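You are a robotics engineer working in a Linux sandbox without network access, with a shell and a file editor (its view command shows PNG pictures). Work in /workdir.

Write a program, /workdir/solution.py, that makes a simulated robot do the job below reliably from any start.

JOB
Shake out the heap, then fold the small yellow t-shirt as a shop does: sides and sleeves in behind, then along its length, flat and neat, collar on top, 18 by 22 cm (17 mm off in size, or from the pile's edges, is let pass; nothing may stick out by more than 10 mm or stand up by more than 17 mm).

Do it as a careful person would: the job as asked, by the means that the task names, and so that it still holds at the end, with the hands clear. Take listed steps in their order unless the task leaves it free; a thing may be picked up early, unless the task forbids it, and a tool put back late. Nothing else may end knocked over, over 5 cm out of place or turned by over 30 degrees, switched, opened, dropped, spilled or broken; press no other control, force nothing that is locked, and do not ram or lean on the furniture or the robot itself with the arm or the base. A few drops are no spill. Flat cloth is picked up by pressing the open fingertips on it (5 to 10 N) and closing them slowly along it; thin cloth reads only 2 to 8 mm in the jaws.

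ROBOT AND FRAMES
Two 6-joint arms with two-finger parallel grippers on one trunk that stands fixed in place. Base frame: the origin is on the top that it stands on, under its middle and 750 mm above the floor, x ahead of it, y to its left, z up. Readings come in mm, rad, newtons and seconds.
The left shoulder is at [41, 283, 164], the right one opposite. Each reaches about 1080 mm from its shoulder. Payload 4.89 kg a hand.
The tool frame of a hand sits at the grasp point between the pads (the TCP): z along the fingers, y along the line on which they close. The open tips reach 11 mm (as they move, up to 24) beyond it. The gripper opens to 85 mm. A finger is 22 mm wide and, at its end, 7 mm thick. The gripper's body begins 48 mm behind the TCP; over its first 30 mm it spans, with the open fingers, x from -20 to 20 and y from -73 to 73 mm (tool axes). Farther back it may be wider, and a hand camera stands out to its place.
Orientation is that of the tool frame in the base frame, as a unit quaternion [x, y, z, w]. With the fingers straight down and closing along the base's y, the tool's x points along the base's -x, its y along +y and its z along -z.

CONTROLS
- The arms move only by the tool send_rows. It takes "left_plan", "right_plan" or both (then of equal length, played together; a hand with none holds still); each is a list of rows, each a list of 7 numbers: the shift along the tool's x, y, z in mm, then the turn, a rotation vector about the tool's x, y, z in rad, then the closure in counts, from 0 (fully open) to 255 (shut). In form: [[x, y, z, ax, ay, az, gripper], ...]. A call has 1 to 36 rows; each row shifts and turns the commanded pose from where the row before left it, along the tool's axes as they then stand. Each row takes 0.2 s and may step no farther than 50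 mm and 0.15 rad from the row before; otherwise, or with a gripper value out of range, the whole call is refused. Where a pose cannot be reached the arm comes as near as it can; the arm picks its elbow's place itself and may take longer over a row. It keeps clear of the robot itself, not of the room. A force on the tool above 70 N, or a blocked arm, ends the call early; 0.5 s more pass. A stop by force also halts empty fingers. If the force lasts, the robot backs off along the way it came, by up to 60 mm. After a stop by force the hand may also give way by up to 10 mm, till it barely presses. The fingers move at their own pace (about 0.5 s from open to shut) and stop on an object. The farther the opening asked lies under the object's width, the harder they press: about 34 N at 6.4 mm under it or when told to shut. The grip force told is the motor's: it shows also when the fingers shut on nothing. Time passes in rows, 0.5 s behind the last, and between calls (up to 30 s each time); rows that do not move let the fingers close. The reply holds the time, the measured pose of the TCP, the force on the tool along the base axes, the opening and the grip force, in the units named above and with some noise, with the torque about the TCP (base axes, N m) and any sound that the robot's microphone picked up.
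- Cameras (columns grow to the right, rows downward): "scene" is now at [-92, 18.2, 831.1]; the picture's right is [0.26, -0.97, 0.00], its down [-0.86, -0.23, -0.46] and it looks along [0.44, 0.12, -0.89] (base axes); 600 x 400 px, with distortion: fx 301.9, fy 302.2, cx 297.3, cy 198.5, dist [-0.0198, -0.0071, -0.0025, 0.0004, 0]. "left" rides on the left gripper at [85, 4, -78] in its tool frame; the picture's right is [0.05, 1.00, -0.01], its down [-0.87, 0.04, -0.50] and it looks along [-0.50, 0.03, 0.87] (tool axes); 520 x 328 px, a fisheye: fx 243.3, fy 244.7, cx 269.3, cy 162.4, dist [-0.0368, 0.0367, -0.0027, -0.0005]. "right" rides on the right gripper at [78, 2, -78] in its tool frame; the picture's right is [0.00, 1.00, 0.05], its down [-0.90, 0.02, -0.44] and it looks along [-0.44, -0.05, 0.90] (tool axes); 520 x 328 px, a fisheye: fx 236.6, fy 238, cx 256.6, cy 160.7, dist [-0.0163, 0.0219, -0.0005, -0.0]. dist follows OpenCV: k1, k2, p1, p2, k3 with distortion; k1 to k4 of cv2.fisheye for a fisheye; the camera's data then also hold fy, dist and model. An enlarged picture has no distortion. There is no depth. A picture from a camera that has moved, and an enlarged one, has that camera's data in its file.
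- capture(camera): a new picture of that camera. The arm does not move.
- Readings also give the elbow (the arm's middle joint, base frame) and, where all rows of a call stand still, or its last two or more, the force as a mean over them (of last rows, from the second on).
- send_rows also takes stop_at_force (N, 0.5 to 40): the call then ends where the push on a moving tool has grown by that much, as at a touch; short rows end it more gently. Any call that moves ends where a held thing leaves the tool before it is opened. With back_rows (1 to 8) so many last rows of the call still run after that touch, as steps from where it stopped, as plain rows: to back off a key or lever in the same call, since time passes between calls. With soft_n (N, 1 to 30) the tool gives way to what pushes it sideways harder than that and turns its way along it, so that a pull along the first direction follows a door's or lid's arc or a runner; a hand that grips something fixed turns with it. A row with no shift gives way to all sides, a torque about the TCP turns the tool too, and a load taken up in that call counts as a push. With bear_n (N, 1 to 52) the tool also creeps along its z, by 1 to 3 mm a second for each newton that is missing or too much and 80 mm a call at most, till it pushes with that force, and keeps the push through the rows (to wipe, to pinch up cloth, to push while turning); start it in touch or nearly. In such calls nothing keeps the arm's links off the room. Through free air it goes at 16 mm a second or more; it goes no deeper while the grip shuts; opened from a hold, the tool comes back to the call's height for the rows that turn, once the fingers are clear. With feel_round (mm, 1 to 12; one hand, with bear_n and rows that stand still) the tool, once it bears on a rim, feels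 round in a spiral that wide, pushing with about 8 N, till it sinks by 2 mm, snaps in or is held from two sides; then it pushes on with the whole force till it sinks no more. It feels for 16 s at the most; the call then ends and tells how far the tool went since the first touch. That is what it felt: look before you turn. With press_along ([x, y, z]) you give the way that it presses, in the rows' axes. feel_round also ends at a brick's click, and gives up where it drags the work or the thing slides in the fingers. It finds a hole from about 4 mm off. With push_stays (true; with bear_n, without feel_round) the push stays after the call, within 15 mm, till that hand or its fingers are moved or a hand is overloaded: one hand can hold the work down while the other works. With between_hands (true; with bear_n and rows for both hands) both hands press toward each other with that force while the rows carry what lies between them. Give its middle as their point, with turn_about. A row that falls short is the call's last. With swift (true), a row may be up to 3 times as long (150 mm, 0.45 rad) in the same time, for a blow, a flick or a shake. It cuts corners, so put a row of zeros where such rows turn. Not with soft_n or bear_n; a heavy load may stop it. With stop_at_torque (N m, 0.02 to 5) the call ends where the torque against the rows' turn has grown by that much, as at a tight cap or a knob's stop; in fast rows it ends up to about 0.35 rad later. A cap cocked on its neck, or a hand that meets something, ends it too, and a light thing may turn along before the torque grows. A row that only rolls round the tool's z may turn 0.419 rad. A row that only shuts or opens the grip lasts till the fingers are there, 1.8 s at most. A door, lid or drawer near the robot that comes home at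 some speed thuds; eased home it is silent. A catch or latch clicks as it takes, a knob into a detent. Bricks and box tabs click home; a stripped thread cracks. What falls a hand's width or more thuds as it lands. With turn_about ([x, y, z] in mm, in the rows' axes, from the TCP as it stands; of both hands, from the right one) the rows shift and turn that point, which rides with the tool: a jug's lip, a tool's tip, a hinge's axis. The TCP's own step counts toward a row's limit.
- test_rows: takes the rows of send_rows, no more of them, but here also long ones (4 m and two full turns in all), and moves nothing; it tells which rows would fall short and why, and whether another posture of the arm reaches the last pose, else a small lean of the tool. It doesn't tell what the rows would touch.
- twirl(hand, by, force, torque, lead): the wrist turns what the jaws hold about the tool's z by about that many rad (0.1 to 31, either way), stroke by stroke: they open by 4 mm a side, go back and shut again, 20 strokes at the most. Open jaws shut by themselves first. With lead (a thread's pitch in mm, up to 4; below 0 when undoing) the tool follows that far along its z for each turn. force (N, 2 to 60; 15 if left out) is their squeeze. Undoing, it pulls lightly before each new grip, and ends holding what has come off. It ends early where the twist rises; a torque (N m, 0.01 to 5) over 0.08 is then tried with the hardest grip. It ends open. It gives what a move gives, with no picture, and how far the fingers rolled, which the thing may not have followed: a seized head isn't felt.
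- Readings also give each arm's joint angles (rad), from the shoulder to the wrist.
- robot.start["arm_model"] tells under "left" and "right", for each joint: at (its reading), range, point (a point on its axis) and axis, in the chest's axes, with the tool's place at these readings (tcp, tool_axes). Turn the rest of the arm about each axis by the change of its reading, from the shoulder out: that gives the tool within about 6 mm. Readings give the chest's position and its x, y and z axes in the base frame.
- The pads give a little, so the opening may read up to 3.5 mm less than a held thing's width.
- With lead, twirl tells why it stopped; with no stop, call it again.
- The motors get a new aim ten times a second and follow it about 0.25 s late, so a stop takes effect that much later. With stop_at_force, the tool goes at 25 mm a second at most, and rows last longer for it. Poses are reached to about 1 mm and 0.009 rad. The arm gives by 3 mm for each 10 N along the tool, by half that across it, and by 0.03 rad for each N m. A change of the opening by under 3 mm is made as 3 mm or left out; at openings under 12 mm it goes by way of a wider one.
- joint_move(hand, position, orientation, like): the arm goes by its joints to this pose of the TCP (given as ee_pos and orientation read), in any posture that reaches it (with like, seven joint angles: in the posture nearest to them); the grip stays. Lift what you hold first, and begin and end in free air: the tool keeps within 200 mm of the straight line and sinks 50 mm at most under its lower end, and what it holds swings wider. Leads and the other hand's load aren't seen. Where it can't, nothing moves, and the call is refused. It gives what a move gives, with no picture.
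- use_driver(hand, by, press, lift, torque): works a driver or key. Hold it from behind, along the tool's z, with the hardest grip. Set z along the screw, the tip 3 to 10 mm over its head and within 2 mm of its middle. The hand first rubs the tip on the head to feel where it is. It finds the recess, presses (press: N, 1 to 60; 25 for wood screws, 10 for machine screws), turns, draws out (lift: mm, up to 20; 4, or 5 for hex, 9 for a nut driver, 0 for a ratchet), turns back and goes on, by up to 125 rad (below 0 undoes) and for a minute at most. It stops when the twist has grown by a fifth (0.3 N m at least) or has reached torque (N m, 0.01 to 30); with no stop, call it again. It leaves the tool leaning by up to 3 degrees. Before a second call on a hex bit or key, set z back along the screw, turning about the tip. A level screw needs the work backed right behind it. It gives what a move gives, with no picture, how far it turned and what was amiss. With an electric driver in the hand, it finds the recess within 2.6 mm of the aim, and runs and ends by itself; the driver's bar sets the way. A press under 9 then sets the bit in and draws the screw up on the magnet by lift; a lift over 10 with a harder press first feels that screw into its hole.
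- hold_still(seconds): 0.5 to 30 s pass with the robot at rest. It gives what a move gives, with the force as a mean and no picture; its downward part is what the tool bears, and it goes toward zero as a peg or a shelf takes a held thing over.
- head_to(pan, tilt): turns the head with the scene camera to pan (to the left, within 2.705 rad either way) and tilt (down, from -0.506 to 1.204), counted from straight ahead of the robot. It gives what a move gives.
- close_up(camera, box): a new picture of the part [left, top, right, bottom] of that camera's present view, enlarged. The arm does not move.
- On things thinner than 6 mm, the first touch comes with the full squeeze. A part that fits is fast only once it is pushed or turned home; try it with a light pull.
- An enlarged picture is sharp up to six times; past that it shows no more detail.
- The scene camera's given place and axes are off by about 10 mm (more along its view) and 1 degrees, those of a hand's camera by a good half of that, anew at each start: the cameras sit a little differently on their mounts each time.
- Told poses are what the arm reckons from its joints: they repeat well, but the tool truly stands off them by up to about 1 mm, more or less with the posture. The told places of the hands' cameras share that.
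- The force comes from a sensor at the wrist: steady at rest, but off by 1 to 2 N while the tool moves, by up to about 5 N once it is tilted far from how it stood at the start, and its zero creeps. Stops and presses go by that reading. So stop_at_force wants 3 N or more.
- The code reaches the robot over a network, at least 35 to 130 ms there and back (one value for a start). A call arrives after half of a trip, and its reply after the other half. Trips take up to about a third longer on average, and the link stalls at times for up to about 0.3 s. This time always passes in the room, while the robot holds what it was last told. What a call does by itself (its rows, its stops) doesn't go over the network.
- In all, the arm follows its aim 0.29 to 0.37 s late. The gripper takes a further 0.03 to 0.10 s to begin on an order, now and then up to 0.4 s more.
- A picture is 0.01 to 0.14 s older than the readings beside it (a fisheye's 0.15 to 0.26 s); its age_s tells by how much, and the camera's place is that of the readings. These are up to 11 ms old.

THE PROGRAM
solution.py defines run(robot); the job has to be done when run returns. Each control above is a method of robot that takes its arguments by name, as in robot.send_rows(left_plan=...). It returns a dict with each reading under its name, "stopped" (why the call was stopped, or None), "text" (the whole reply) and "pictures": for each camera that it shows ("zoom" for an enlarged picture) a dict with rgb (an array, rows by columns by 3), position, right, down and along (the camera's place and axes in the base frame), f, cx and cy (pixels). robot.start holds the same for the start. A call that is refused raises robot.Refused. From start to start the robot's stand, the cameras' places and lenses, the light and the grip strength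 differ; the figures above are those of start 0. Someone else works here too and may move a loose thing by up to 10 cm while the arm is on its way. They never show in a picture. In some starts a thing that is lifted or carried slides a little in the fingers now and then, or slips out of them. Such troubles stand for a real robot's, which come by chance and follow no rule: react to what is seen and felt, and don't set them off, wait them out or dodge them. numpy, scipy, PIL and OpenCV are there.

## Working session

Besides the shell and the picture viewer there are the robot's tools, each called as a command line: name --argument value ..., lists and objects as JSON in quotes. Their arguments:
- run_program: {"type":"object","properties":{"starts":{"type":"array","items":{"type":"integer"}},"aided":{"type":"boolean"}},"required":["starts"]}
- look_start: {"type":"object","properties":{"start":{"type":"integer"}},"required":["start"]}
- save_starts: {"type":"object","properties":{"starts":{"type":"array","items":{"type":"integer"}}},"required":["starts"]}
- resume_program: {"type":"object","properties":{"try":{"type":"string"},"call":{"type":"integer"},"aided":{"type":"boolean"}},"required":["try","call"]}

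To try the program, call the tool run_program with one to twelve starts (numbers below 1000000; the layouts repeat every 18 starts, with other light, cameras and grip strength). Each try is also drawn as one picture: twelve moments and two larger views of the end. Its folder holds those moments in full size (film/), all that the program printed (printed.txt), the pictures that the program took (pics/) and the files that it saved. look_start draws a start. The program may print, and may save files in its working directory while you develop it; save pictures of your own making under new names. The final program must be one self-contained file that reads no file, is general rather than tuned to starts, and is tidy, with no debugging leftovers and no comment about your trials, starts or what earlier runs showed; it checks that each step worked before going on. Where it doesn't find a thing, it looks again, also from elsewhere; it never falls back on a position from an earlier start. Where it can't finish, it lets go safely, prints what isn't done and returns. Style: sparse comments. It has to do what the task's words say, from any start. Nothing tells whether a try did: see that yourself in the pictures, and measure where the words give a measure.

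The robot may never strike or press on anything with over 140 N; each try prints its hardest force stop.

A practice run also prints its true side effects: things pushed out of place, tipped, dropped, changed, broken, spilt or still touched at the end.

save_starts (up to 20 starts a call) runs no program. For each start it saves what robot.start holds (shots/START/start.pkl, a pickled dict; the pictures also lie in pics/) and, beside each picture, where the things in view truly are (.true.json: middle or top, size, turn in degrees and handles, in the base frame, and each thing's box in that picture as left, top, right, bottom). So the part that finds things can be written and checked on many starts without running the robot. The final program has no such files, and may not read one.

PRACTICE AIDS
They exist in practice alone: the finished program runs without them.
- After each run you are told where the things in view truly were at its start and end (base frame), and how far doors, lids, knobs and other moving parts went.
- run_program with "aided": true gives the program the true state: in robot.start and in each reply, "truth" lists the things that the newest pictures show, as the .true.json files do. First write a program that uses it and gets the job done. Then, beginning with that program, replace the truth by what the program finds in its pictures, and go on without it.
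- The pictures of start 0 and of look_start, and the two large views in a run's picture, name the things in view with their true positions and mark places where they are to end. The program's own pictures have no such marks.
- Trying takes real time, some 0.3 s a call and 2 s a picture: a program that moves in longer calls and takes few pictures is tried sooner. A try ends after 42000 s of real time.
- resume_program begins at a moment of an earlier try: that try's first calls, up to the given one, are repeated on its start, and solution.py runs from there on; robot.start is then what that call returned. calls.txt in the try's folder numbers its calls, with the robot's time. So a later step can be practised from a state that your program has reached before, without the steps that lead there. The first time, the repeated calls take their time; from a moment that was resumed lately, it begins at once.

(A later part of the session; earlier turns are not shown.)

```bash
cd /workdir; sed -n 1,300p dev/d_job.py
```

```text
# ---------------------------------------------------------------- folding

SIZE = np.array([180.0, 220.0])
WIDTH = 170.0  # from crease to crease; the rounded edges add to it
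ACROSS, UPWARD = np.eye(2)


class Frame:
    """The shirt's own axes on the table: across from its middle line, and up from its hem."""

    def __init__(self, origin, axis):
        self.origin, self.axis = origin, unit(axis)
        self.across = -perp(self.axis)

    @classmethod
    def of(cls, vertices):
        def mean(part):
            return (vertices[vertex(part, 1)] + vertices[vertex(part, -1)]) / 2
        return cls(mean(HEM), mean(NECK) - mean(HEM))

    def to_table(self, points):
        points = np.asarray(points, float)
        return self.origin + points[..., :1] * self.across + points[..., 1:] * self.axis

    def to_shirt(self, points):
        return (points - self.origin) @ np.stack([self.across, self.axis], 1)

    def edge(self, sight, starts, way):
        """Where lines from the starts leave the outline for the last time, all in the shirt's axes."""
        points = np.asarray(starts, float)[:, None] + np.arange(400.0, 0, -1)[:, None] * way
        last = (sight.inside(self.to_table(points)) > 0).argmax(1)
        return points[np.arange(len(points)), last] + way / 2

    def side(self, sight, side, heights):
        return self.edge(sight, np.outer(heights, UPWARD), side * ACROSS)[:, 0]

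    def centred(self, heights, middles):
        slope, offset = np.polyfit(heights, middles, 1)
        return Frame(self.to_table((offset, 0)), self.axis + slope * self.across)


def texture(rgb):
    grey = np.log(rgb.astype(np.float32).sum(2) + 30)
    fine = cv2.GaussianBlur(grey, (0, 0), 0.8) - cv2.GaussianBlur(grey, (0, 0), 8)
    fine /= np.sqrt(cv2.GaussianBlur(fine * fine, (0, 0), 10) + 1e-5)
    return np.clip(128 + 45 * fine, 0, 255).astype(np.uint8)


class Packet:
    """The folded shirt, measured in three pictures taken side by side from above."""

    RADIUS = 170.0

    def __init__(self, pictures, sight, axis, table):
        bounds = [(c - self.RADIUS, c + self.RADIUS) for c in sight.middle]
        grid, level = Grid(1.0, *bounds), table + 14
        rgb = cv2.GaussianBlur(grid.view(pictures[1], level), (0, 0), 0.7)
        rough = grid.depth(grid.fill(cv2.convexHull(sight.ring.astype(np.float32))[:, 0]))
        labels = np.select([rough > 18, rough > 0, rough > -20], [cv2.GC_FGD, cv2.GC_PR_FGD, cv2.GC_PR_BGD], cv2.GC_BGD)
        labels = cv2.grabCut(rgb, labels.astype(np.uint8), None, None, None, 4, cv2.GC_INIT_WITH_MASK)[0]
        self.sight = Sight(grid, rgb, ndimage.binary_fill_holes(main_blob(opened(labels & 1, 2), rough > 0)))
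        self.measure_outline(axis)
        self.measure_top(pictures, Grid(0.5, *bounds), level)

    def measure_outline(self, axis):
        """`size` spans the sides' usual edges, `bounds` all of the cloth, and `jut` is the most by which it passes an edge."""
        middle, _, degrees = cv2.minAreaRect(self.sight.ring.astype(np.float32))
        self.frame = Frame(np.array(middle), turned(axis, wrap(np.radians(degrees) - angle_of(axis), np.pi / 2)))
        self.bounds = np.ptp(self.frame.to_shirt(self.sight.ring), axis=0)
        edges = np.zeros((2, 2))
        for i, j in itertools.product((0, 1), (0, 1)):
            way = np.eye(2)[i] * (1, -1)[j]
            starts = np.outer(np.linspace(-0.42, 0.42, 40), perp(way) * self.bounds)
            edges[i, j] = np.median(self.frame.edge(self.sight, starts, way) @ way)
        self.size, self.jut = edges.sum(1), (self.bounds[:, None] / 2 - edges).max()
        self.edges = edges  #D

    def measure_top(self, pictures, fine, level):
        """`rise` is how far the highest place stands over the usual top, and `peaks` are the high places."""
        eye, mask = pictures[1]["position"], self.sight.mask
        matcher = cv2.DISOpticalFlow_create(cv2.DISOPTICAL_FLOW_PRESET_MEDIUM)
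        matcher.setFinestScale(0)
        matcher.setPatchSize(16)
        matcher.setPatchStride(4)
        views, heights = [texture(fine.view(pic, level)) for pic in pictures], []
        for k in (0, 2):
            flow = -fine.cell * matcher.calc(views[1], views[k], None)[::2, ::2, ::-1]
            base = (eye - pictures[k]["position"])[:2]
            share = flow @ base / (base @ base)
            height = (eye[2] - level) * share / (1 + share)
            heights.append(height - np.median(height[mask]))
        agreed = np.minimum(np.mean(heights, 0), np.min(heights, 0) + 2)
        relief = np.where(self.sight.depth > 3, ndimage.median_filter(agreed, 5), -30)
        self.rise = relief.max()
        self.peaks = self.sight.grid.xy[(relief == ndimage.maximum_filter(relief, 31)) & (relief > 7)]
        self.peaks = [p for i, p in enumerate(self.peaks) if not (norm(self.peaks[:i] - p) < 15).any()]
        self.relief = relief  #D

    def flaws(self, margin):
        """What keeps it from passing with so many mm to spare."""
        checks = {"its size is off": np.abs([self.size - SIZE, self.bounds - SIZE]).max() + margin > 17,
                  "cloth sticks out": self.jut + margin > 10,
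                  "cloth stands up": self.rise + margin > 17,
                  "its front is not on top": not find_print(self.sight.rgb[::2, ::2], self.sight.mask[::2, ::2], 0).any()}
        return [flaw for flaw, found in checks.items() if found]


def arc(start, line, outward, table, style, lean, steps):
    """The way of a hand that folds what it holds over the line through `line`."""
    rise, bend, layers = style
    radius = (start[:2] - line) @ outward
    turn = 2 * wrap(angle_of(perp(outward)) - start[YAW], np.pi)
    end = table + layers + 9 * np.sin(lean) + 11 * np.sin(norm(start[LEAN]))
    way = []
    for share in np.arange(1, steps + 1) / steps:
        gone = (2 * radius - bend) * (1 - np.cos(np.pi * share)) / 2
        z = start[2] + share * (end - start[2]) + rise * radius * np.sin(np.pi * share)
        way.append(pose(start[:2] - gone * outward, z, start[YAW] + share * turn,
                        start[LEAN] + share * lean * outward, seconds=2.0 / steps))
    return way


SIDE_FOLD = (0.8, 7.0, 9.0)
LEANS = (0.7, 0.4, 0.1)
TILTS = (0.0, 0.2, -0.2, 0.4, -0.4, 0.6, -0.6)
DEEPER = (0.0, 6.0, -4.0, 12.0)
SIDE_HEIGHTS = np.arange(30.0, 361, 15)


class Folder:
    def __init__(self, bench):
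        self.bench, self.rig = bench, bench.rig
        self.frame = None
        self.tries = 0

    def plan(self, grips, line, outward, style, ahead):
        """A plan made `ahead` is coarser, and keeps the steepest tilts in reserve."""
        steps, tilts = (2, TILTS[:5]) if ahead else (8, TILTS)
        z, best = self.bench.z, (0.0, None, None)
        for lean in LEANS:
            loss = 1.5 * (LEANS[0] - lean)
            if best[0] < 2.8 - loss:
                ease, held, ways = self.bench.share_out(
                    either_way(grips), lambda h, held: arc(held[h].shut(z + 2), line, outward, z, style, lean, steps), tilts)
                if held and max(ease - loss, 0.01) > best[0]:
                    best = (max(ease - loss, 0.01), held, ways)
        return best

    def side_plan(self, frame, side, hem, cuff, deeper=0.0, ahead=False):
        outward = side * frame.across
        grips = [Grip.at_edge(frame.to_table(edge), outward, bite + deeper) for edge, bite in ((hem, 24), (cuff, 30))]
        return self.plan(grips, frame.origin + outward * (WIDTH / 2 - 3), outward, SIDE_FOLD, ahead)

    def length_plan(self, frame, shoulders, line, deeper=0.0, ahead=False):
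        grips = [Grip.at_edge(edge, frame.axis, VAR["shoulder_bite"] + deeper, 0.08) for edge in frame.to_table(shoulders)]
        return self.plan(grips, frame.to_table((0, line)), frame.axis, (VAR["rise"], 8.0, 12.0), ahead)

    def ease(self, frame, side):
        """How freely the arms could go on folding a shirt that lay there with that side still open."""
        first = self.side_plan(frame, side, (HALF[HEM] + (0, 16)) * (side, 1), (HALF[CUFF_TOP] + (18, 0)) * (side, 1), ahead=True)[0]
        return first and min(first, self.length_plan(frame, [(68, 412), (-68, 412)], 208, ahead=True)[0])

    def carry_out(self, plan, sight, layers=0.0):
        _, held, ways = plan
        self.tries += 1
        if not held:
            self.tries = len(DEEPER)
            raise Setback("the fold is out of reach")
        show(sight, None, [g.spot for g in held.values()] + [w[-1][:2] for w in ways.values()], "fold %.1f %s" % (norm(ways["left"][-1][LEAN]), [g.tilt for g in held.values()]))  #D
        self.bench.pinch(held, sight, layers=layers)
        snap(self.bench)  #D
        self.rig.go(ways, 170)
        status("folded")  #D
        snap(self.bench)  #D
        self.bench.check_hold(held)
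        self.bench.let_go(held)
        self.tries = 0

    def half_folded(self, fit):
        """The frame and the open side of a shirt that lies flat on its front with one side folded in, else None."""
        if fit is None or fit.crease is None or fit.sight.print is not None:
            return None
        sight, frame = fit.sight, Frame.of(fit.flat)
        if abs(fit.crease[1] @ frame.across) < 0.98:
            return None
        side = np.sign(fit.crease[1] @ frame.across)
        frame = frame.centred(SIDE_HEIGHTS, frame.side(sight, -side, SIDE_HEIGHTS) + side * WIDTH / 2)
        crease = -side * frame.side(sight, -side, SIDE_HEIGHTS) - WIDTH / 2
        body = side * frame.side(sight, side, SIDE_HEIGHTS[SIDE_HEIGHTS < 200])
        hem = frame.edge(sight, [(side * x, 100) for x in range(-75, 130, 15)], -UPWARD)[:, 1]
        reach, top = (frame.to_shirt(sight.ring) * (side, 1)).max(0)
        log("half", fit.misfit, "crease", crease.astype(int), "body", body.astype(int), "hem", hem.astype(int), reach, top)  #D
        if np.abs(crease).max() < 14 and abs(body.mean() - HALF[WAIST, 0]) < 22 and np.ptp(body) < 25 and np.ptp(hem) < 40 and reach - body[-1] > 60:
            return frame, side
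        return None

    def fold_side(self, sight, frame, side):
        ring = frame.to_shirt(sight.ring) * (side, 1)
        reach = ring[:, 0].max()
        cuff = (side * reach, ring[ring[:, 0] > reach - 25, 1].mean())
        width = frame.side(sight, side, [35])[0]
        hem = frame.edge(sight, [(width - side * 18, 100)], -UPWARD)[0, 1] + 16
        self.frame = frame
        self.carry_out(self.side_plan(frame, side, (frame.side(sight, side, [hem])[0], hem), cuff, deeper=DEEPER[self.tries]), sight)

    def strip(self, sight):
        """The frame of a shirt that has both sides folded in evenly, else None."""
        frame = Frame(sight.middle - 210 * self.frame.axis, self.frame.axis)
        for _ in range(2):
            sides = np.array([frame.side(sight, s, SIDE_HEIGHTS) for s in (1, -1)])
            frame = frame.centred(SIDE_HEIGHTS, sides.mean(0))
        hem = frame.edge(sight, [(x, 100) for x in range(-75, 76, 15)], -UPWARD)[:, 1]
        log("strip", *sides.astype(int), hem.astype(int))  #D
        if np.abs(np.abs(sides) - WIDTH / 2).max() < 14 and np.ptp(hem) < 30 and sight.print is None:
            return Frame(frame.to_table((0, np.median(hem))), frame.axis)
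        return None

    def fold_length(self, sight, frame):
        top = frame.to_shirt(sight.ring)[:, 1].max()
        shoulders = frame.edge(sight, [(68, 250), (-68, 250)], UPWARD)
        log("top", top, shoulders)  #D
        self.frame = frame
        self.carry_out(self.length_plan(frame, shoulders, top / 2 - 3, deeper=DEEPER[self.tries]), sight, 0.5)

    def flatten(self, sight):
        """Pats the packet down, all over and then where it still stands up, and measures it."""
        bench, frame = self.bench, self.frame
        show_packet(Packet(bench.look_down(sight.middle, Packet.RADIUS), sight, frame.axis, bench.z))  #D
        fold = frame.to_shirt(sight.ring)[:, 1].max()
        rows = np.linspace(42, fold - 18, 5)
        spots = frame.to_table([(x * (-1) ** i, y) for i, y in enumerate(rows) for x in (-44, 44)])
        bench.pat(spots, angle_of(frame.axis), 37)
        for left in (2, 1, 0):
            sight = bench.look(12)
            packet = Packet(bench.look_down(sight.middle, Packet.RADIUS), sight, frame.axis, bench.z)
            show_packet(packet)  #D
            if packet.rise < 10 or not left:
                return packet
            bench.pat(packet.peaks, angle_of(frame.axis), 8)


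# ---------------------------------------------------------------- shaking out

HANG_AT = np.array([300.0, 0.0])
LONGEST = 540.0
DRAG = 30.0
UNKNOWN_BY_ONE = np.array([(-30, -40), (30, -40), (100, 300), (50, 460), (-50, 460), (-100, 300)], float)
BODY = PATTERN[np.abs(PATTERN[:, 0]) < 170]
INSET = 13.0
SPOTS = {"corner": (138, 15), "hem": (WIDTH / 2, 18), "cuff": (224, 309), "shoulder": (123, 368), "yoke": (WIDTH / 2, 389), "neck": (49, 409)}
# Spots worth holding together, whether on the same side (1) or not (-1), and how good that is.
FOLD_LINE = ("hem", "yoke", 1)
PAIRS = {FOLD_LINE: 5.0, ("corner", "yoke", 1): 3.0, ("corner", "shoulder", 1): 2.7, ("corner", "neck", 1): 2.6,
         ("corner", "cuff", 1): 1.9, ("corner", "cuff", -1): 1.7, ("shoulder", "shoulder", -1): 1.6,
         ("cuff", "cuff", -1): 1.3, ("corner", "corner", -1): 1.2,
         ("corner", "neck", -1): 1.1, ("cuff", "neck", -1): 1.0}


def frees_hem(name):
    return name in PAIRS and name[0] not in ("hem", "corner")


class Hold:
    """Cloth carried by one or both hands, on a line that runs from the right hand to the left one."""

    def __init__(self, twist, span, angle=np.pi / 2):
        self.hands, self.twist, self.span, self.angle = list(twist), twist, span, angle

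    @classmethod
    def of(cls, held, sight):
        spots = [held[h].spot for h in HANDS if h in held]
        line = spots[0] - spots[1] if len(spots) == 2 else perp(sight.middle - spots[0])
        angle = np.pi / 2 + wrap(angle_of(line) - np.pi / 2)
        twist = {h: np.pi * np.round((g.yaw - angle) / np.pi) for h, g in held.items()}
        return cls(twist, norm(line)) if len(spots) == 2 else cls(twist, 0.0, angle)

    def ways(self, stages):
        """Stages are (middle, z, angle of the line, lean)."""
        return {h: [pose(middle + SIDE[h] * heading(angle) * self.span / 2, z, angle + self.twist[h], lean)
                    for middle, z, angle, lean in stages] for h in self.hands}


class Pick:
    """A way to pick the shirt up: grips, their `spots` in the pattern if known, and the lay that is to follow if fixed."""

    def __init__(self, worth, name, grips, spots=None, sign=0, lay=()):
        self.worth, self.name, self.grips, self.spots, self.sign, self.lay = worth, name, grips, spots, sign, lay


def hanging(points, spots):
    """Points of the pattern as (toward the first spot, down from the fingertips) when it is pinched up at two spots."""
    along, middle = unit(spots[0] - spots[1]), spots.mean(0)
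    below = perp(along) * np.sign(perp(along) @ (PATTERN_MIDDLE - middle))
    return (points - middle) @ np.stack([along, below], 1) - (0, 12)


def hanging_shape(spots, span, pattern=PATTERN):
    if span == 0:
```

```bash
cd /workdir; sed -n 300,600p dev/d_job.py; cat dev/draw.py dev/dbg.py dev/var.py
```

```text
    if span == 0:
        return UNKNOWN_BY_ONE
    if spots is None:
        drop = np.clip(650 - 0.7 * span, 280, 440)
        points = np.array([(190, 0.6 * drop), (110, drop), (-110, drop), (-190, 0.6 * drop)])
    else:
        points = hanging(pattern, spots)
        points[:, 1] = np.abs(points[:, 1])
    points = np.vstack([points, (span / 2 + INSET, -25), (-span / 2 - INSET, -25)])
    return cv2.convexHull(points.astype(np.float32))[:, 0].astype(float)


class Spreader:
    """Lifts the shirt by the best places in sight, shakes it and lays it out again."""

    def __init__(self, bench, folder):
        self.bench, self.rig, self.folder = bench, bench.rig, folder
        self.last_spots = []
        self.history = []
        self.last_lays = {}
        self.twisted = False
        line = np.stack([np.arange(220.0, HANG_AT[0] + 60, 10), np.zeros(14)], 1)
        self.hang_place = line[np.minimum(bench.grid.sample(bench.free, line), 220).argmax()]

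    def known_picks(self, fit):
        for (name, worth), side in itertools.product(PAIRS.items(), (1, -1)):
            spots = np.array([SPOTS[name[0]], SPOTS[name[1]]], float) * [(side, 1), (side * name[2], 1)]
            spots = np.array(sorted(spots, key=lambda spot: -fit.point(spot)[1]))
            points = np.array([fit.point(spot) for spot in spots])
            insets = [cv2.pointPolygonTest(PATTERN.astype(np.float32), tuple(spot), True) for spot in spots]
            if not all(map(fit.single, spots)) or np.abs(fit.sight.inside(points) - insets).max() > 25:
                continue
            shown = min(fit.shows(spot, 40) for spot in spots)
            worth += 1.5 * shown - 0.5 - fit.misfit / 300 - max(fit.misfit - 280, 0) / 100 * (fit.sight.cover < 0.6)
            if self.twisted and frees_hem(name):
                worth += 4
            grips = self.tip_grips(fit.sight, points, insets)
            sign = 1 if perp(points[0] - points[1]) @ (fit.sight.middle - points[0]) > 0 else -1
            if name != FOLD_LINE:
                lays_outward = fit.face_up(spots) == (sign > 0)
                yield Pick(worth + 0.4 * lays_outward, name, grips, spots)
            elif fit.face_up(spots) and shown > 0.85 and fit.shows(HALF[HEM] * (side, 1), 80) > 0.8:
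                sign = 1 if perp(points[0] - points[1]) @ (fit.sight.print - points[0]) > 0 else -1
                lay_worth, lay = self.last_lay(sign, bool(spots[0, 1] < spots[1, 1]))
                if lay:
                    yield Pick(worth + lay_worth / 40, name, grips, spots, sign, lay)

    @staticmethod
    def tip_grips(sight, tips, insets=(INSET, INSET)):
        spots = [sight.nearest(tip, inset) for tip, inset in zip(tips, insets)]
        along = spots[0] - (spots[1] if len(spots) == 2 else sight.middle)
        return [Grip(spot, angle_of(along)) for spot in spots]

    def tips(self, sight):
        """Corners that stick out of the outline, with how sharply they do."""
        ring = sight.ring
        sharp = ((2 * ring - np.roll(ring, 10, 0) - np.roll(ring, -10, 0)) * normals_of(ring, 10)).sum(1) / 2
        peaks = np.flatnonzero((sharp == ndimage.maximum_filter1d(sharp, 17, mode="wrap")) & (sharp > 8))
        return [(ring[i], sharp[i], sight.normals[i]) for i in peaks
                if self.bench.grid.sample(self.bench.free, sight.nearest(ring[i], INSET)) > -30]

    def blind_picks(self, sight):
        tips = self.tips(sight)
        for (a, sharp_a, _), (b, sharp_b, _) in itertools.combinations(tips, 2):
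            again = len(self.last_spots) == 2 and all(norm(np.array(self.last_spots) - p).min() < 80 for p in (a, b))
            if norm(a - b) > 390 and not again:
                yield Pick(0.3 + (norm(a - b) + 2 * (sharp_a + sharp_b)) / 2000, "ends", self.tip_grips(sight, [a, b]))
        for tip, sharp, outward in tips:
            hidden = max(outward @ unit(tip - self.bench.camera["position"][:2]) - 0.2, 0) * (sight.cover < 0.35)
            again = any(norm(tip - old) < 100 for old in self.last_spots)
            worth = (norm(tip - sight.middle) + 3 * sharp - 120 * hidden - 150 * again) / 2000
            yield Pick(worth, "tip", self.tip_grips(sight, [tip]))
        yield Pick(-3.0, "middle", [Grip(sight.nearest(sight.middle, 60), 0.0)])

    def choose(self, sight, fit):
        picks = [*(self.known_picks(fit) if fit else ()), *self.blind_picks(sight)]
        picks.sort(key=lambda pick: 0.6 * self.history[-3:].count(pick.name) * (pick.name in PAIRS) - pick.worth)
        log("holds", *["%.1f %s;" % (p.worth, p.name if p.spots is None else "-".join(map(str, p.name))) for p in picks[:5]])  #D
        for pick in picks:
            if all(self.bench.on_table(g.spot) for g in pick.grips):
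                deals = either_way(pick.grips)[:1 if pick.lay else 2]
                held = self.bench.share_out(deals, lambda h, held: self.lift_ways(held, sight, pick.spots, pick.lay)[h], TILTS)[1]
                if held:
                    self.history.append(pick.name)
                    return pick, held
        raise Setback("no part of the shirt is in reach")

    def step(self, sight, fit):
        """Tells whether the shirt was laid on its front with one side folded in."""
        pick, held = self.choose(sight, fit)
        spots = pick.spots if pick.spots is None or next(iter(held)) == "left" else pick.spots[::-1]
        self.last_spots = [g.spot for g in held.values()]
        show(sight, fit, self.last_spots, str(pick.name))  #D
        self.bench.pinch(held, sight, by_touch=sight.cover < 0.55, press=VAR["press"])
        if pick.lay: snap(self.bench)  #D
        self.rig.go(self.lift_ways(held, sight, spots))
        self.bench.check_hold(held)
        hold = Hold.of(held, sight)
        if len(held) == 2:
            most = LONGEST if spots is None else norm(spots[0] - spots[1]) + (VAR["extra"] if pick.lay else 15)
            log("span", hold.span, most)  #D
            hold.span = self.stretch(most)
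            if hold.span < most - 50:
                spots = None
        self.shake(hold)
        if self.twisted and frees_hem(pick.name):
            self.shake(hold)
            self.twisted = False
        on_front = 0 if spots is None else 1 if self.front_in_sight() else -1
        folding = bool(pick.lay) and on_front == pick.sign
        if pick.lay: log("last lay", pick.sign, folding, *pick.lay[0], *pick.lay[-1])  #D
        self.rig.go(hold.ways(pick.lay if folding else self.plan_lay(hold, spots, -on_front)), 230)
        status("laid")  #D
        if folding: snap(self.bench)  #D
        self.last_spots = [self.rig.pose[h][:2] for h in held]
        self.bench.check_hold(held)
        self.bench.let_go(held)
        return folding

    def hang_stage(self, hold, spots):
        height = hanging_shape(spots, hold.span)[:, 1].max() + 45
        return self.hang_place, self.bench.z + height, hold.angle, np.zeros(2)

    def lift_ways(self, held, sight, spots, lay=()):
        hold = Hold.of(held, sight)
        inward = sight.middle - np.mean([g.spot for g in held.values()], 0)
        if len(held) == 2:
            hold.span = max(hold.span - 15, 170) if spots is None else min(norm(spots[0] - spots[1]), hold.span + 10)
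        ways = hold.ways([self.hang_stage(hold, spots), *lay])
        return {h: [moved(g.shut(self.bench.z + 150), 0.3 * inward)] + ways[h] for h, g in held.items()}

    def stretch(self, most):
        """Draws the hands apart, no farther than the cloth lets them; gives the span to go on with."""
        rig, taut = self.rig, None
        spare = most - (rig.pose["left"][1] - rig.pose["right"][1])
        if spare > 4:
            taut = rig.go({h: [moved(rig.pose[h], (0, SIDE[h] * spare / 2))] for h in HANDS}, 25, ramp=0, stop_at_force=3.2)
        status("stretched")  #D
        self.bench.check_hold(HANDS)
        return rig.pose["left"][1] - rig.pose["right"][1] - 15 if taut else most

    def shake(self, hold):
        z = self.rig.pose[hold.hands[0]][2]
        swings = [(0, 0), (60, 0), (-60, 30), (70, -20), (-60, 30), (40, 0), (0, 0)]
        stages = [(self.hang_place + (ahead, 0), z + up, hold.angle, np.zeros(2)) for ahead, up in swings]
        stopped = self.rig.play(hold.ways(stages), swift=True)
        if stopped:
            raise Setback(stopped)
        self.bench.check_hold(hold.hands)

    def front_in_sight(self):
        """Whether the hanging shirt turns its print to the camera."""
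        tops = np.array([self.rig.pose[h][:3] for h in HANDS])
        sheet = np.vstack([tops, tops[::-1] - 330 * UP])
        pic = self.bench.enlarged(sheet, 45)
        within = cv2.fillConvexPoly(np.zeros(pic["rgb"].shape[:2], np.uint8), project(pic, sheet).astype(np.int32), 1) > 0
        cloth = find_cloth(pic["rgb"], self.bench.tone, within)
        log("front", find_print(pic["rgb"], cloth & within, 40).sum())  #D
        return find_print(pic["rgb"], cloth & within, 40).any()

    def places(self, hold, shape, needed, signs):
        """Where the cloth could be drawn out, best first, as (worth, the hands' middle at the end, their line, travel).

        The points `needed` must come to lie in the open; `signs` gives the cost of going either way from the hands' line.
        """
        bench, two = self.bench, len(hold.hands) == 2
        drop = shape[:, 1].max() + DRAG
        hang = np.linspace((shape[:, 0].min(), drop), (shape[:, 0].max(), drop), 12)
        middles = bench.grid.xy[::8, ::8][bench.free[::8, ::8] > 70]
        middles = middles[norm(middles - HANG_AT) < 300]
        options = []
        for turn in np.radians(np.arange(-80, 81, 8) if two else np.arange(-180, 180, 15)):
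            for sign, cost in signs.items():
                line = heading(hold.angle + turn)
                travel = sign * perp(line)
                axes = np.array([line, -travel])
                ends = middles - shape.mean(0) @ axes

                def least(field, points):
                    return bench.grid.sample(field, ends[:, None] + points @ axes).min(1)

                clear = np.min([least(bench.free, spaced(needed, 35)), least(bench.clear, spaced(shape, 35)),
                                least(bench.free, spaced(shape, 35)) + 50, least(bench.clear, hang) - 10,
                                least(bench.brink, hang[3:-3]) + 90], 0)
                awkward = cost + (4 * abs(turn) if two else 25 * abs(travel[0]) + 2 * abs(turn))
                worth = np.minimum(clear, 35) - 0.04 * norm(middles - (330, 0)) - awkward
                order = np.argsort(-worth)
                options += [(worth[i], ends[i], hold.angle + turn, travel) for i in [*order[:8], *order[8:80:4]]]
        return sorted(options, key=lambda option: -option[0])

    def lay_stages(self, holds, spots, end, angle, travel):
        """The stages that draw the cloth out with one of the holds, and how far the hands lean at their end."""
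        drop, hang = hanging_shape(spots, holds[0].span)[:, 1].max(), self.hang_stage(holds[0], spots)

        def stages(first, last):
            path = [(drop + DRAG, drop + 30, first), (drop + DRAG - 8, drop, first),
                    (0.5 * drop + 12, 0.5 * drop, 0.7 * first + 0.3 * last), (50, 32, last), (0, 11, last)]
            return [(end - before * travel, self.bench.z + up, angle, -lean * travel) for before, up, lean in path]

        def fits(hold, start, way, finish=dict):
            return self.rig.room(finish(hold.ways(way)), {h: p for h, (p,) in hold.ways([start]).items()}) > 5

        firsts = [next((lean for lean in (0.0, 0.3, 0.6, 0.85) if fits(hold, hang, stages(lean, 0)[:2])), None) for hold in holds]
        for last in LEANS:
            for hold, first in zip(holds, firsts):
                if first is not None and fits(hold, hang, stages(first, last), with_retreat):
                    return stages(first, last), last
        return None, None

    def plan_lay(self, hold, spots, prefer):
        shape = needed = hanging_shape(spots, hold.span)
        if spots is not None:
            needed = hanging_shape(spots, hold.span, BODY)
        signs = {sign: 60 * (sign == -prefer) for sign in (-1, 1)[:len(hold.hands)]}
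        for worth, *place in self.places(hold, shape, needed, signs):
            stages, _ = self.lay_stages([hold], spots, *place)
            if stages:
                log("lay", prefer, worth, *place)  #D
                VAR["planned"] = (worth, *place, _, None, None)  #D
                return stages
        raise Setback("there is no room to lay the shirt out")

    def last_lay(self, sign, hem_left):
        if (sign, hem_left) not in self.last_lays:
            spots = np.array([SPOTS["hem"], SPOTS["yoke"]], float)[::1 if hem_left else -1]
            self.last_lays[sign, hem_left] = self.plan_last_lay(spots, sign)
        return self.last_lays[sign, hem_left]

    def plan_last_lay(self, spots, sign):
        """The worth and the stages of a lay after which the other folds can follow, if there is one."""
        holds = [Hold(dict(zip(HANDS, twists)), norm(spots[0] - spots[1]) + 10) for twists in itertools.product((-np.pi, 0), (0, -np.pi))]
        pattern = hanging(PATTERN, spots)
        lying = np.column_stack([pattern[:, 0], np.maximum(pattern[:, 1], -10)])
        best, weighed = (-70.0, None), []
        for worth, end, angle, travel in self.places(holds[0], lying, lying, {sign: 0}):
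            if worth <= best[0] + 3 or len(weighed) > (25 if best[1] else 150):
                break
            if any(norm(np.r_[end, 200 * angle] - other) < 35 for other in weighed):
                continue
            stages, lean = self.lay_stages(holds, spots, end, angle, travel)
            if stages and worth - 15 * (LEANS[0] - lean) > best[0]:
                weighed.append(np.r_[end, 200 * angle])
                frame = Frame.of(end + pattern @ np.array([heading(angle), -travel]))
                ease = self.folder.ease(frame, -np.sign(travel @ frame.across))
                worth -= 15 * (LEANS[0] - lean) + np.interp(ease, (0, 1, 2.8), (150, 40, 0))
                if worth > best[0]:
                    best = (worth, stages)
                    VAR["planned"] = (worth, end, angle, travel, lean, frame.origin, frame.axis); VAR["ease"] = ease  #D
        log("plan", sign, *(VAR["planned"] + (VAR["ease"],) if best[1] else ["none"]))  #D
        return best


def run(robot):
    bench = Bench(robot)
    begin(robot, bench)  #D
    bench.survey()
    folder = Folder(bench)
    spreader = Spreader(bench, folder)
    folds = 0
    for _ in range(13):
        try:
            sight = bench.look((3, 4, 5, 12)[folds])
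            fit = best_fit(sight, [None] + sight.creases()) if sight.cover > 0.48 else None
            log("look", folds, sight.cover, fit and fit.misfit)  #D
            if folder.tries >= len(DEEPER):
                folds = 0
            if folds == 3:
                log("FLAWS", folder.flatten(sight).flaws(0))
                return
            if folds == 2 and (frame := folder.strip(sight)):
                folder.fold_length(sight, frame)
                folds = 3
            elif folds == 1 and (found := folder.half_folded(fit)):
                folder.fold_side(sight, *found)
                folds = 2
            else:
                spreader.twisted |= folds == 1
                folds = folder.tries = 0
                folds = int(spreader.step(sight, fit))
        except Setback as trouble:
            log("SETBACK", trouble, bench.rig.reading["text"][-200:].replace("\n", "|"))  #D
            bench.put_down()
    show(bench.look(), None, [], "gave up")  #D

def draw(sight, fit=None, marks=(), text="", lines=()):
    g = sight.grid; K = 2
    im = cv2.resize(sight.rgb[..., ::-1], None, fx=K, fy=K, interpolation=cv2.INTER_CUBIC)
    px = lambda p: np.round((g.pixel(p) + 0.5) * K - 0.5).astype(np.int32)
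    for p in px(sight.ring[::2]): cv2.circle(im, tuple(p.tolist()), 1, (255, 0, 0), -1)
    if fit is not None:
        pts, _, over = fit.edge()
        for p, m, o in zip(px(pts), fit.matched, over): cv2.circle(im, tuple(p.tolist()), 2, (0, 120, 0) if m else (255, 0, 255) if o else (0, 0, 255), -1)
        for part, name in ((HEM, "H"), (CUFF_TOP, "C"), (NECK, "N")):
            for s in (1, -1): cv2.putText(im, name, tuple(px(fit.point(PATTERN[vertex(part, s)])).tolist()), 0, .7, (0, 0, 0), 2)
        text = "mis %.0f %s" % (fit.misfit, text)
    if sight.print is not None: cv2.circle(im, tuple(px(sight.print).tolist()), 14, (255, 255, 0), 2)
    for m in marks: cv2.drawMarker(im, tuple(px(m).tolist()), (0, 0, 200), cv2.MARKER_TILTED_CROSS, 18, 3)
    for l in lines: cv2.polylines(im, [px(np.array(l))], True, (255, 255, 255), 1)
    c = px((sight.ring.min(0) + sight.ring.max(0)) / 2); R = int(290 * K / g.cell)
    im = cv2.copyMakeBorder(im, R, R, R, R, cv2.BORDER_CONSTANT)[c[1]:c[1] + 2 * R, c[0]:c[0] + 2 * R].copy()
    t = "cov %.2f %s" % (sight.cover, text)
    cv2.putText(im, t, (4, im.shape[0] - 10), 0, .7, (0, 0, 0), 4); cv2.putText(im, t, (4, im.shape[0] - 10), 0, .7, (255, 255, 255), 2)
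    return im

import time, pickle, traceback
_T0 = time.time()
_RIG = []
def log(*a):
    def f(v):
        if isinstance(v, np.ndarray): return np.round(v, 1).tolist()
        if isinstance(v, (float, np.floating)): return round(float(v), 2)
        return v
    with open("log.txt", "a") as o:
        print("[%5.1f|%4d]" % (_RIG[0].reading["clock"] if _RIG else 0, time.time() - _T0), *map(f, a), file=o)
def status(tag):
    r = _RIG[0].reading
    log(tag, *["%s %s F%s w%s" % (h[0], r[h + "_ee_pos"], r[h + "_ft_force"], r[h + "_width"]) for h in HANDS], (r["stopped"] or "")[:40])
_N = [0, 0]
VAR = {}
def begin(robot, bench):
    _RIG.append(bench.rig)
    k = int(round(robot.start["pictures"]["scene"]["f"] * 10)) if "scene" in robot.start["pictures"] else 0
    VAR.update(variant(k)); log("variant", VAR)
def note_truth(reply):
    for t in reply.get("truth", [])[:1]:
        if t["lies_open"] > 0.25 or t["top_z"] > 200:
            log("truth", *[str(np.array(t[k]).astype(int).tolist()).replace(" ", "") for k in ("own_corners", "neck")], t["lies_open"], "top", t["top_z"], t["centre"], {k: v for k, v in t.items() if k not in ("own_corners", "neck", "lies_open", "top_z", "centre", "name", "corners")} or "")
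def keep(bench, pic):
    _N[1] += 1
    pickle.dump(dict(pic=pic, z=bench.z, tone=bench.tone, top=np.packbits(bench.top), corr=bench.correction), open("look%02d.pkl" % _N[1], "wb"))
def show(sight, fit, marks, text, lines=()):
    _N[0] += 1; log("ACT", _N[0], text, *marks)
    cv2.imwrite("v%02d.jpg" % _N[0], draw(sight, fit, marks, text, lines))
def snap(bench):
    if VAR.get("snap"):
        for h in HANDS: bench.robot.capture(camera=h)
def keep_relief(bench, pics, middle):
    _N.append(0); pickle.dump(dict(pics=pics, z=bench.z, middle=middle, tone=bench.tone, look=_N[1]), open("relief%02d.pkl" % (len(_N) - 2), "wb"))
def draw_packet(p):
    K = 2; X, Y = np.meshgrid(np.arange(125, -125, -1 / K), np.arange(-140, 140, 1 / K))
    uv = p.sight.grid.pixel(p.frame.to_table(np.dstack([X, Y]))).astype(np.float32)
    im = cv2.remap(np.ascontiguousarray(p.sight.rgb[..., ::-1]), uv[..., 0], uv[..., 1], cv2.INTER_CUBIC)
    (a, b), (c, d) = p.edges
    cv2.rectangle(im, (int(K * (125 - a)), int(K * (140 - d))), (int(K * (125 + b)), int(K * (140 + c))), (255, 0, 0), 1)
    rel = cv2.applyColorMap(np.clip((cv2.remap(p.relief.astype(np.float32), uv[..., 0], uv[..., 1], 1) + 20) * 255 / 40, 0, 255).astype(np.uint8), cv2.COLORMAP_TURBO)
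    text = "%.0fx%.0f (%.0fx%.0f) jut %.0f rise %.0f" % (*p.size, *p.bounds, p.jut, p.rise)
    cv2.putText(im, text, (4, im.shape[0] - 8), 0, .8, (0, 0, 0), 2)
    return np.hstack([im, rel]), text
def show_packet(p):
    im, text = draw_packet(p); log("PACKET", text); cv2.imwrite("p%02d.jpg" % (len(_N) - 2), im)
def side_views(bench, middle):
    rig = bench.rig
    for h in HANDS:
        best = None
        for a in np.radians(np.arange(0, 360, 15)):
            d = heading(a); bearing = rig.arm[h].bearing(middle)
            p = pose(middle - 130 * d, bench.z + 140, bearing + wrap(a - bearing), 0.45 * d, 85)
            if rig.room(bench.with_idle({h: [moved(p, up=80), p]}), bench.rest) > 10:
                s = d @ (0.2, -SIDE[h])
                if not best or s > best[0]: best = (s, p)
        if best:
            rig.go(bench.with_idle({h: [moved(best[1], up=80), best[1]]}), TRAVEL)
            bench.robot.capture(camera=h); bench.park()
def variant(k):
    return dict(shoulder_bite=22, rise=0.75, snap=0, extra=[10, 22][k % 2], press=[6.0, 9.0][k // 2 % 2])
_run = run
def run(robot):
    try: _run(robot)
    except Exception: log(traceback.format_exc()); status("fail")
```

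```bash
cd /workdir; cat dev/b_shirt.py; cat dev/ed.py dev/sm.py dev/pk.py
```

```text
# ---------------------------------------------------------------- the shirt's outline

# Half of the flat pattern in mm: across from the middle, and up from the hem.
HALF = np.array([(152, 0), (153, 125), (154, 250), (190, 234), (241, 313), (130, 379), (51, 424)], float)
PATTERN = np.vstack([HALF, [(0, 409)], HALF[::-1] * (-1, 1), [(0, 0)]])
HEM, WAIST, ARMPIT, CUFF_LOW, CUFF_TOP, SHOULDER, NECK = range(7)
NAPE = 7
PATTERN_MIDDLE = np.array([0.0, 215.0])
PRINT_AT = np.array([0.0, 250.0])
STEP = 8.0


def vertex(part, side):
    return part if side > 0 else 2 * NAPE - part


def turned(points, angle):
    c, s = np.cos(angle), np.sin(angle)
    return points @ np.array([[c, s], [-s, c]])


def area_of(polygon):
    return cv2.contourArea(polygon.astype(np.float32), True)


def normals_of(ring, span=1):
    along = np.roll(ring, -span, 0) - np.roll(ring, span, 0)
    return along[:, ::-1] * (1, -1) / np.maximum(norm(along), 1e-9)[:, None]


def edge_weights():
    """Rows that mix the pattern's vertices into evenly spaced points of its edge."""
    run = np.r_[0, np.cumsum(norm(np.roll(PATTERN, -1, 0) - PATTERN))]
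    marks = np.arange(STEP / 2, run[-1], STEP)
    return np.stack([np.interp(marks, run, np.r_[column, column[0]]) for column in np.eye(len(PATTERN))], 1)


def stiffness():
    """Inverse covariance of the vertices' shifts: the body warps smoothly, the sleeves more freely."""
    apart = norm(PATTERN[:, None] - PATTERN)
    cuff = (np.abs(PATTERN[:, 0]) > 170).astype(float)
    spread = (30 ** 2 * np.exp(-(apart / 450) ** 2) + 7 ** 2 * np.exp(-(apart / 130) ** 2)
              + 14 ** 2 * np.outer(cuff, cuff) * (apart < 150) + np.diag(4 ** 2 + 9 ** 2 * cuff))
    return np.kron(np.linalg.inv(spread), np.eye(2))


EDGE = edge_weights()
STIFFNESS = stiffness()


class Sight:
    """The shirt as it lies in one picture."""

    def __init__(self, grid, rgb, mask):
        self.grid, self.rgb, self.mask = grid, rgb, mask
        self.depth = grid.depth(mask)
        ring = ndimage.gaussian_filter1d(grid.outline(mask), 1.0, axis=0, mode="wrap")
        ring = spaced(ring if area_of(ring) > 0 else ring[::-1], STEP / 2)
        self.normals = normals_of(ring, 2)
        self.ring = ring + self.normals * grid.cell / 2
        self.middle = grid.xy[mask].mean(0)
        self.cover = mask.sum() * grid.cell ** 2 / area_of(PATTERN)
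        patch = find_print(rgb, mask, 120 / grid.cell ** 2)
        self.print = grid.xy[patch].mean(0) if patch.any() else None

    def inside(self, points):
        return self.grid.sample(self.depth, points)

    def nearest(self, point, depth):
        """The closest place that lies so deep within the outline."""
        places = self.grid.xy[np.abs(self.depth - min(depth, self.depth.max())) < 0.6 * self.grid.cell]
        return places[norm(places - point).argmin()]

    def creases(self):
        """Long straight stretches of the outline, as (point, inward normal)."""
        found = []
        for angle in np.radians(np.arange(0, 360, 2)):
            out = heading(angle)
            reach = self.ring @ out
            on = (reach > reach.max() - 22) & (self.normals @ out > 0.9)
            if on.sum() * STEP / 2 > 90:
                level = np.median(reach[on])
                found.append((np.exp(-((reach[on] - level) / 6) ** 2).sum(), angle, level))
        kept = []
        for _, angle, level in sorted(found, reverse=True):
            if all(abs(wrap(angle - other)) > 0.4 for other, _ in kept):
                kept.append((angle, level))
        return [(heading(angle) * (level + 3), -heading(angle)) for angle, level in kept[:4]]


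def mirrored(points, vectors, crease):
    """Folds what lies beyond the crease back over it."""
    if crease is None:
        return points, vectors, np.zeros(points.shape[:-1], bool)
    origin, inward = crease
    depth = (points - origin) @ inward
    over = depth < 0
    return (points - 2 * (depth * over)[..., None] * inward,
            vectors - 2 * ((vectors @ inward) * over)[..., None] * inward, over)


class Fit:
    """The pattern, flat or folded once, bent to match an outline."""

    def __init__(self, sight, place, angle, crease):
        self.sight, self.angle, self.crease = sight, angle, crease
        self.rigid = turned(PATTERN - PATTERN_MIDDLE, angle) + place
        self.flat = self.rigid.copy()
        ring, normals = sight.ring[::2], sight.normals[::2]
        on_crease = np.zeros(len(ring), bool)
        if crease is not None:
            on_crease = ((ring - crease[0]) @ crease[1] < 16) & (normals @ crease[1] < -0.75)
        seen = np.hstack([ring, 22 * normals])
        for slack in (30, 22, 16, 12, 10):
            self.bend(seen[~on_crease], slack)
        points, outward, _ = self.edge()
        marks = np.hstack([points, 22 * outward])
        misses = cKDTree(marks).query(seen)[0]
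        polygon = self.flat.astype(np.float32)
        for i in np.flatnonzero(on_crease):
            misses[i] = min(misses[i], 4 + max(0, -cv2.pointPolygonTest(polygon, tuple(ring[i]), True)))
        shift = (self.flat - self.rigid).ravel()
        self.matched = cKDTree(seen).query(marks)[0] < 14
        self.misfit = (STEP * (1 - np.exp(-(misses / 15) ** 2)).sum()
                       + STEP * np.clip((-sight.inside(points) - 4) / 12, 0, 2).sum() + 4 * shift @ STIFFNESS @ shift)
        if sight.print is not None:
            expected = mirrored(turned(PRINT_AT - PATTERN_MIDDLE, angle) + place, np.zeros(2), crease)[0]
            self.misfit += 3 * np.clip(norm(expected - sight.print) - 35, 0, 100)

    def edge(self):
        points = EDGE @ self.flat
        return mirrored(points, normals_of(points), self.crease)

    def bend(self, seen, slack):
        points, outward, _ = self.edge()
        apart, index = cKDTree(np.hstack([points, 22 * outward])).query(seen)
        errors = ((seen[:, :2] - points[index]) * outward[index]).sum(1)
        weights = np.exp(-(apart / (1.5 * slack)) ** 2)
        depth = self.sight.inside(points)
        off = np.flatnonzero(depth < -3)
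        index, errors = np.r_[index, off], np.r_[errors, depth[off]]
        weights = np.r_[weights, np.exp(-(depth[off] / (2.5 * slack)) ** 2)] / 8 ** 2
        J = (EDGE[index][:, :, None] * normals_of(EDGE @ self.flat)[index][:, None]).reshape(len(index), -1)
        shift = (self.flat - self.rigid).ravel()
        step = np.linalg.solve((J.T * weights) @ J + STIFFNESS, (J.T * weights) @ errors - STIFFNESS @ shift)
        self.flat = self.flat + step.reshape(-1, 2)

    def unfolded(self, spot):
        """Where a spot near the pattern's edge would lie without the crease."""
        mix = EDGE[norm(EDGE @ PATTERN - spot).argmin()]
        return mix @ self.flat + turned(spot - mix @ PATTERN, self.angle)

    def point(self, spot):
        return mirrored(self.unfolded(spot), np.zeros(2), self.crease)[0]

    def face_up(self, spots):
        """Whether these spots lie in one sheet with the print that is seen."""
        if self.sight.print is None or self.crease is None:
            return self.sight.print is not None
        depths = (np.array([self.unfolded(spot) for spot in (*spots, PRINT_AT)]) - self.crease[0]) @ self.crease[1]
        return depths.min() > 25 or depths.max() < -25

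    def shows(self, spot, radius):
        """The share of the pattern's edge round that spot which is seen in the outline."""
        return self.matched[norm(EDGE @ PATTERN - spot) < radius].mean()

    def single(self, spot):
        """Whether no other part of the shirt lies on or under that spot, a folded tip aside."""
        if self.crease is None:
            return True
        point = self.unfolded(spot)
        twin = point - 2 * ((point - self.crease[0]) @ self.crease[1]) * self.crease[1]
        return norm(twin - point) < 50 or cv2.pointPolygonTest(self.flat.astype(np.float32), tuple(twin), True) < -22


def rough_poses(sight, crease, count=6):
    """Promising (place, angle) of the pattern, by sliding its edge over the outline unfolded at the crease."""
    cell, bins, span, pad = 8.0, 24, 34, 36
    steps = np.arange(-span - pad, span + pad + 1) * cell
    places = sight.middle + np.stack(np.meshgrid(steps, steps, indexing="ij"), -1)
    usable = np.ones(len(sight.ring), bool)
    if crease is not None:
        usable = ((sight.ring - crease[0]) @ crease[1] > 16) | (sight.normals @ crease[1] > -0.75)
    folded = mirrored(places, places, crease)[0]
    apart, index = cKDTree(sight.ring[usable]).query(folded, distance_upper_bound=50)
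    facing = mirrored(places, np.vstack([sight.normals[usable], (0, 0)])[index], crease)[1]
    outside = np.clip((-sight.inside(folded) - 12) / 25, 0, 1.5)
    maps = [(np.exp(-(apart / 16) ** 2) * np.maximum(facing @ heading(2 * np.pi * b / bins), 0) ** 4
             - outside).astype(np.float32) for b in range(bins)]
    edge = (EDGE @ PATTERN - PATTERN_MIDDLE)[::2]
    angles = np.radians(np.arange(0, 360, 6))
    scores = np.zeros((len(angles), 2 * span + 1, 2 * span + 1), np.float32)
    for score, angle in zip(scores, angles):
        points = turned(edge, angle)
        outward = normals_of(points)
        which = np.round(np.arctan2(outward[:, 1], outward[:, 0]) * bins / (2 * np.pi)).astype(int) % bins
        for (i, j), b in zip(np.round(points / cell).astype(int) + pad, which):
            score += maps[b][i:i + 2 * span + 1, j:j + 2 * span + 1]
    scores -= 100 * mirrored(places, places, crease)[2][pad:-pad, pad:-pad]
    peaks = np.argwhere(scores == ndimage.maximum_filter(scores, (5, 9, 9), mode=("wrap", "nearest", "nearest")))
    peaks = peaks[np.argsort(-scores[tuple(peaks.T)])[:count]]
    return [(places[i + pad, j + pad], angles[a]) for a, i, j in peaks]


def best_fit(sight, creases):
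    fits = [Fit(sight, place, angle, crease) for crease in creases for place, angle in rough_poses(sight, crease)]
    return min(fits, key=lambda fit: fit.misfit + 40 * (fit.crease is not None))
A,B,C,D=['/workdir/dev/%s.py'%n for n in ('a_core','b_shirt','c_bench','d_job')]
def sub(f,a,b,n=1):
    s=open(f).read(); assert a in s,(f,a); open(f,'w').write(s.replace(a,b,n))
def between(f,a,b,new):
    s=open(f).read(); i=s.index(a); j=s.index(b,i+1) if b else len(s); open(f,'w').write(s[:i]+new+s[j:])
import sys,glob,re
sys.path.insert(0,'/workdir/dev')
from mont import mont
import cv2,numpy as np
run=sys.argv[1]; W=int(sys.argv[2]) if len(sys.argv)>2 else 175
only=sys.argv[3:] 
rows=[]
for d in sorted(glob.glob(f'/workdir/runs/{run}_start*'),key=lambda d:int(d.split('start')[-1])):
    n=d.split('start')[-1]
    if only and n not in only: continue
    out=[]
    for l in open(d+'/log.txt'):
        t=l[l.find(']')+2:].strip()
        if t.startswith('variant'): out.append(re.sub("[{}' ]|variant|'snap': 1,","",t))
        elif t.startswith('ACT'): out.append('\n   '*0+'|'+re.sub(r"[(' )]",'',t[4:].split('[')[0]))
        elif t.startswith('pinched'): out.append('w'+'/'.join(re.findall(r' w([\d.]+)',t)))
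        elif t.startswith('SETBACK'): out.append('!'+t[8:45])
        elif t.startswith('astray') and float(t.split()[1])>100: out.append(t)
        elif t.startswith('front'): out.append('F'+t.split()[1])
        elif t.startswith('last lay'): out.append('L'+','.join(t.split()[2:4]))
        elif 'Error' in l: out.append(l.strip())
    print(n,' '.join(out),l[:13])
    ims=[cv2.imread(f) for f in sorted(glob.glob(d+'/v*.jpg'))]
    for i,im in enumerate(ims): cv2.putText(im,f'{n}:{i+1}',(8,45),0,1.5,(255,255,255),3)
    rows.append(ims[1:])
if W:
    cols=1920//W; flat=[]
    for r in rows: flat+=r+[r[0]*0]*(-len(r)%cols)
    mont(flat,'/workdir/m1.png',cols,W,W)
import sys,glob,re
sys.path.insert(0,'/workdir/dev')
from mont import mont
import cv2
ims=[]
for d in sorted(glob.glob(f'/workdir/runs/{sys.argv[1]}_start*'),key=lambda d:int(d.split('start')[-1])):
    n=d.split('start')[-1]; o=[]; top=z=None
    if sys.argv[2:] and n not in sys.argv[2:]: continue
    for l in open(d+'/log.txt'):
        if '] survey' in l: z=float(re.search(r'survey \[(\S+?)[,\]]',l).group(1))
        if '] truth' in l: top=float(re.search(r'top (\S+)',l).group(1))
        if 'PACKET' in l: o.append(l.split('PACKET')[1].strip()+(' T%.0f'%(top-z) if top else ''))
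    print(n,' | '.join(o))
    for f in sorted(glob.glob(d+'/p??.jpg'))[0 if sys.argv[2:] else -1:]:
        im=cv2.imread(f); cv2.putText(im,n,(510,40),0,1.3,(255,255,255),3); ims.append(im)
mont(ims,'/workdir/m1.png',3,640,358)
```

```bash
cd /workdir; grep -v truth runs/013_start14/log.txt | cut -c1-420 | tail -50; echo; tail -12 runs/013_start14/calls.txt | cut -c1-300
```

```text
[ 19.6|  25] survey [-0.09976014127678923, 0.0002398045592784115] [-0.0184, -0.0025, -0.0003, 7.5815, 0.3906, -13.5842] [0.0, 0.3, -0.2, -0.3, 0.3, -0.1, -0.1, 0.0]
[ 19.6|  27] look 0 0.22 None
[ 19.6|  27] holds 0.1 tip; 0.1 tip; 0.1 tip; 0.1 tip; 0.1 tip;
[ 19.6|  27] ACT 1 tip [236.0, -124.0]
[ 22.9|  31] astray 0.0
[ 26.5|  51] down l [421.0, 429.8, 364.1] F[-0.2, -0.6, 0.1] w36.8 r [233.7, -128.1, 25.6] F[0.7, -0.4, 0.3] w40.5 
[ 29.6| 103] pinched l [421.0, 429.8, 364.1] F[-0.3, -0.5, -0.2] w36.8 r [235.2, -123.3, 25.1] F[-3.8, -3.9, 20.9] w3.7 
[ 35.1| 212] lay 0 30.37 [233.9, 216.0] 3.15 [-0.0, 1.0]
[ 40.7| 312] laid l [420.6, 430.2, 364.2] F[-0.3, -0.2, -0.3] w36.8 r [234.0, 214.9, 32.4] F[0.3, -0.5, 0.0] w3.7 
[ 41.9| 333] SETBACK the left hand fell short of its aim 745, 0.0]|right joints allow a turn about the tool's z of: [0.0, -0.873]|chest position: [0.2, -0.1, 164.1]|chest axes: [[1.0, 0.0, 0.0], [0.0, 1.0, 0.0], [0.0, 0.0, 1.0]]|head pan, tilt: [0.0, 0.998]
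[ 43.0| 354] Traceback (most recent call last):
  File "solution.py", line 1539, in run
    folds = int(spreader.step(sight, fit))
                ~~~~~~~~~~~~~^^^^^^^^^^^^
  File "solution.py", line 1377, in step
    self.bench.let_go(held)
    ~~~~~~~~~~~~~~~~~^^^^^^
  File "solution.py", line 915, in let_go
    self.park({h: retreat(now[h], opening) if h in hands else [now[h]] * 4 for h in HANDS})
    ~~~~~~~~~^^^^^^^^^^^^^^^^^^^^^^^^^^^^^^^^^^^^^^^^^^^^^^^^^^^^^^^^^^^^^^^^^^^^^^^^^^^^^^
  File "solution.py", line 826, in park
    rig.go({h: first[h] + ways[h] for h in HANDS}, TRAVEL)
    ~~~~~~^^^^^^^^^^^^^^^^^^^^^^^^^^^^^^^^^^^^^^^^^^^^^^^^
  File "solution.py", line 244, in go
    raise Setback(stopped)
<run_path>.Setback: the left hand fell short of its aim

During handling of the above exception, another exception occurred:

Traceback (most recent call last):
  File "solution.py", line 1628, in run
    try: _run(robot)
         ~~~~^^^^^^^
  File "solution.py", line 1542, in run
    bench.put_down()
    ~~~~~~~~~~~~~~^^
  File "solution.py", line 961, in put_down
    self.let_go(HANDS, 50.0)
    ~~~~~~~~~~~^^^^^^^^^^^^^
  File "solution.py", line 915, in let_go
    self.park({h: retreat(now[h], opening) if h in hands else [now[h]] * 4 for h in HANDS})
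    ~~~~~~~~~^^^^^^^^^^^^^^^^^^^^^^^^^^^^^^^^^^^^^^^^^^^^^^^^^^^^^^^^^^^^^^^^^^^^^^^^^^^^^^
  File "solution.py", line 826, in park
    rig.go({h: first[h] + ways[h] for h in HANDS}, TRAVEL)
    ~~~~~~^^^^^^^^^^^^^^^^^^^^^^^^^^^^^^^^^^^^^^^^^^^^^^^^
  File "solution.py", line 244, in go
    raise Setback(stopped)
<run_path>.Setback: the left hand fell short of its aim

[ 43.0| 354] fail l [420.6, 429.8, 367.2] F[-0.6, -0.5, -0.4] w47.6 r [234.1, 215.7, 33.4] F[0.5, -0.3, -0.6] w47.6 

17 19.9 s capture
18 20.1 s close_up
19 22.9 s send_rows
20 22.9 s capture
21 24.4 s send_rows
22 26.5 s send_rows
23 29.6 s send_rows
24 33.0 s send_rows
25 35.1 s send_rows
26 40.7 s send_rows
27 41.9 s send_rows
28 43.0 s send_rows
```

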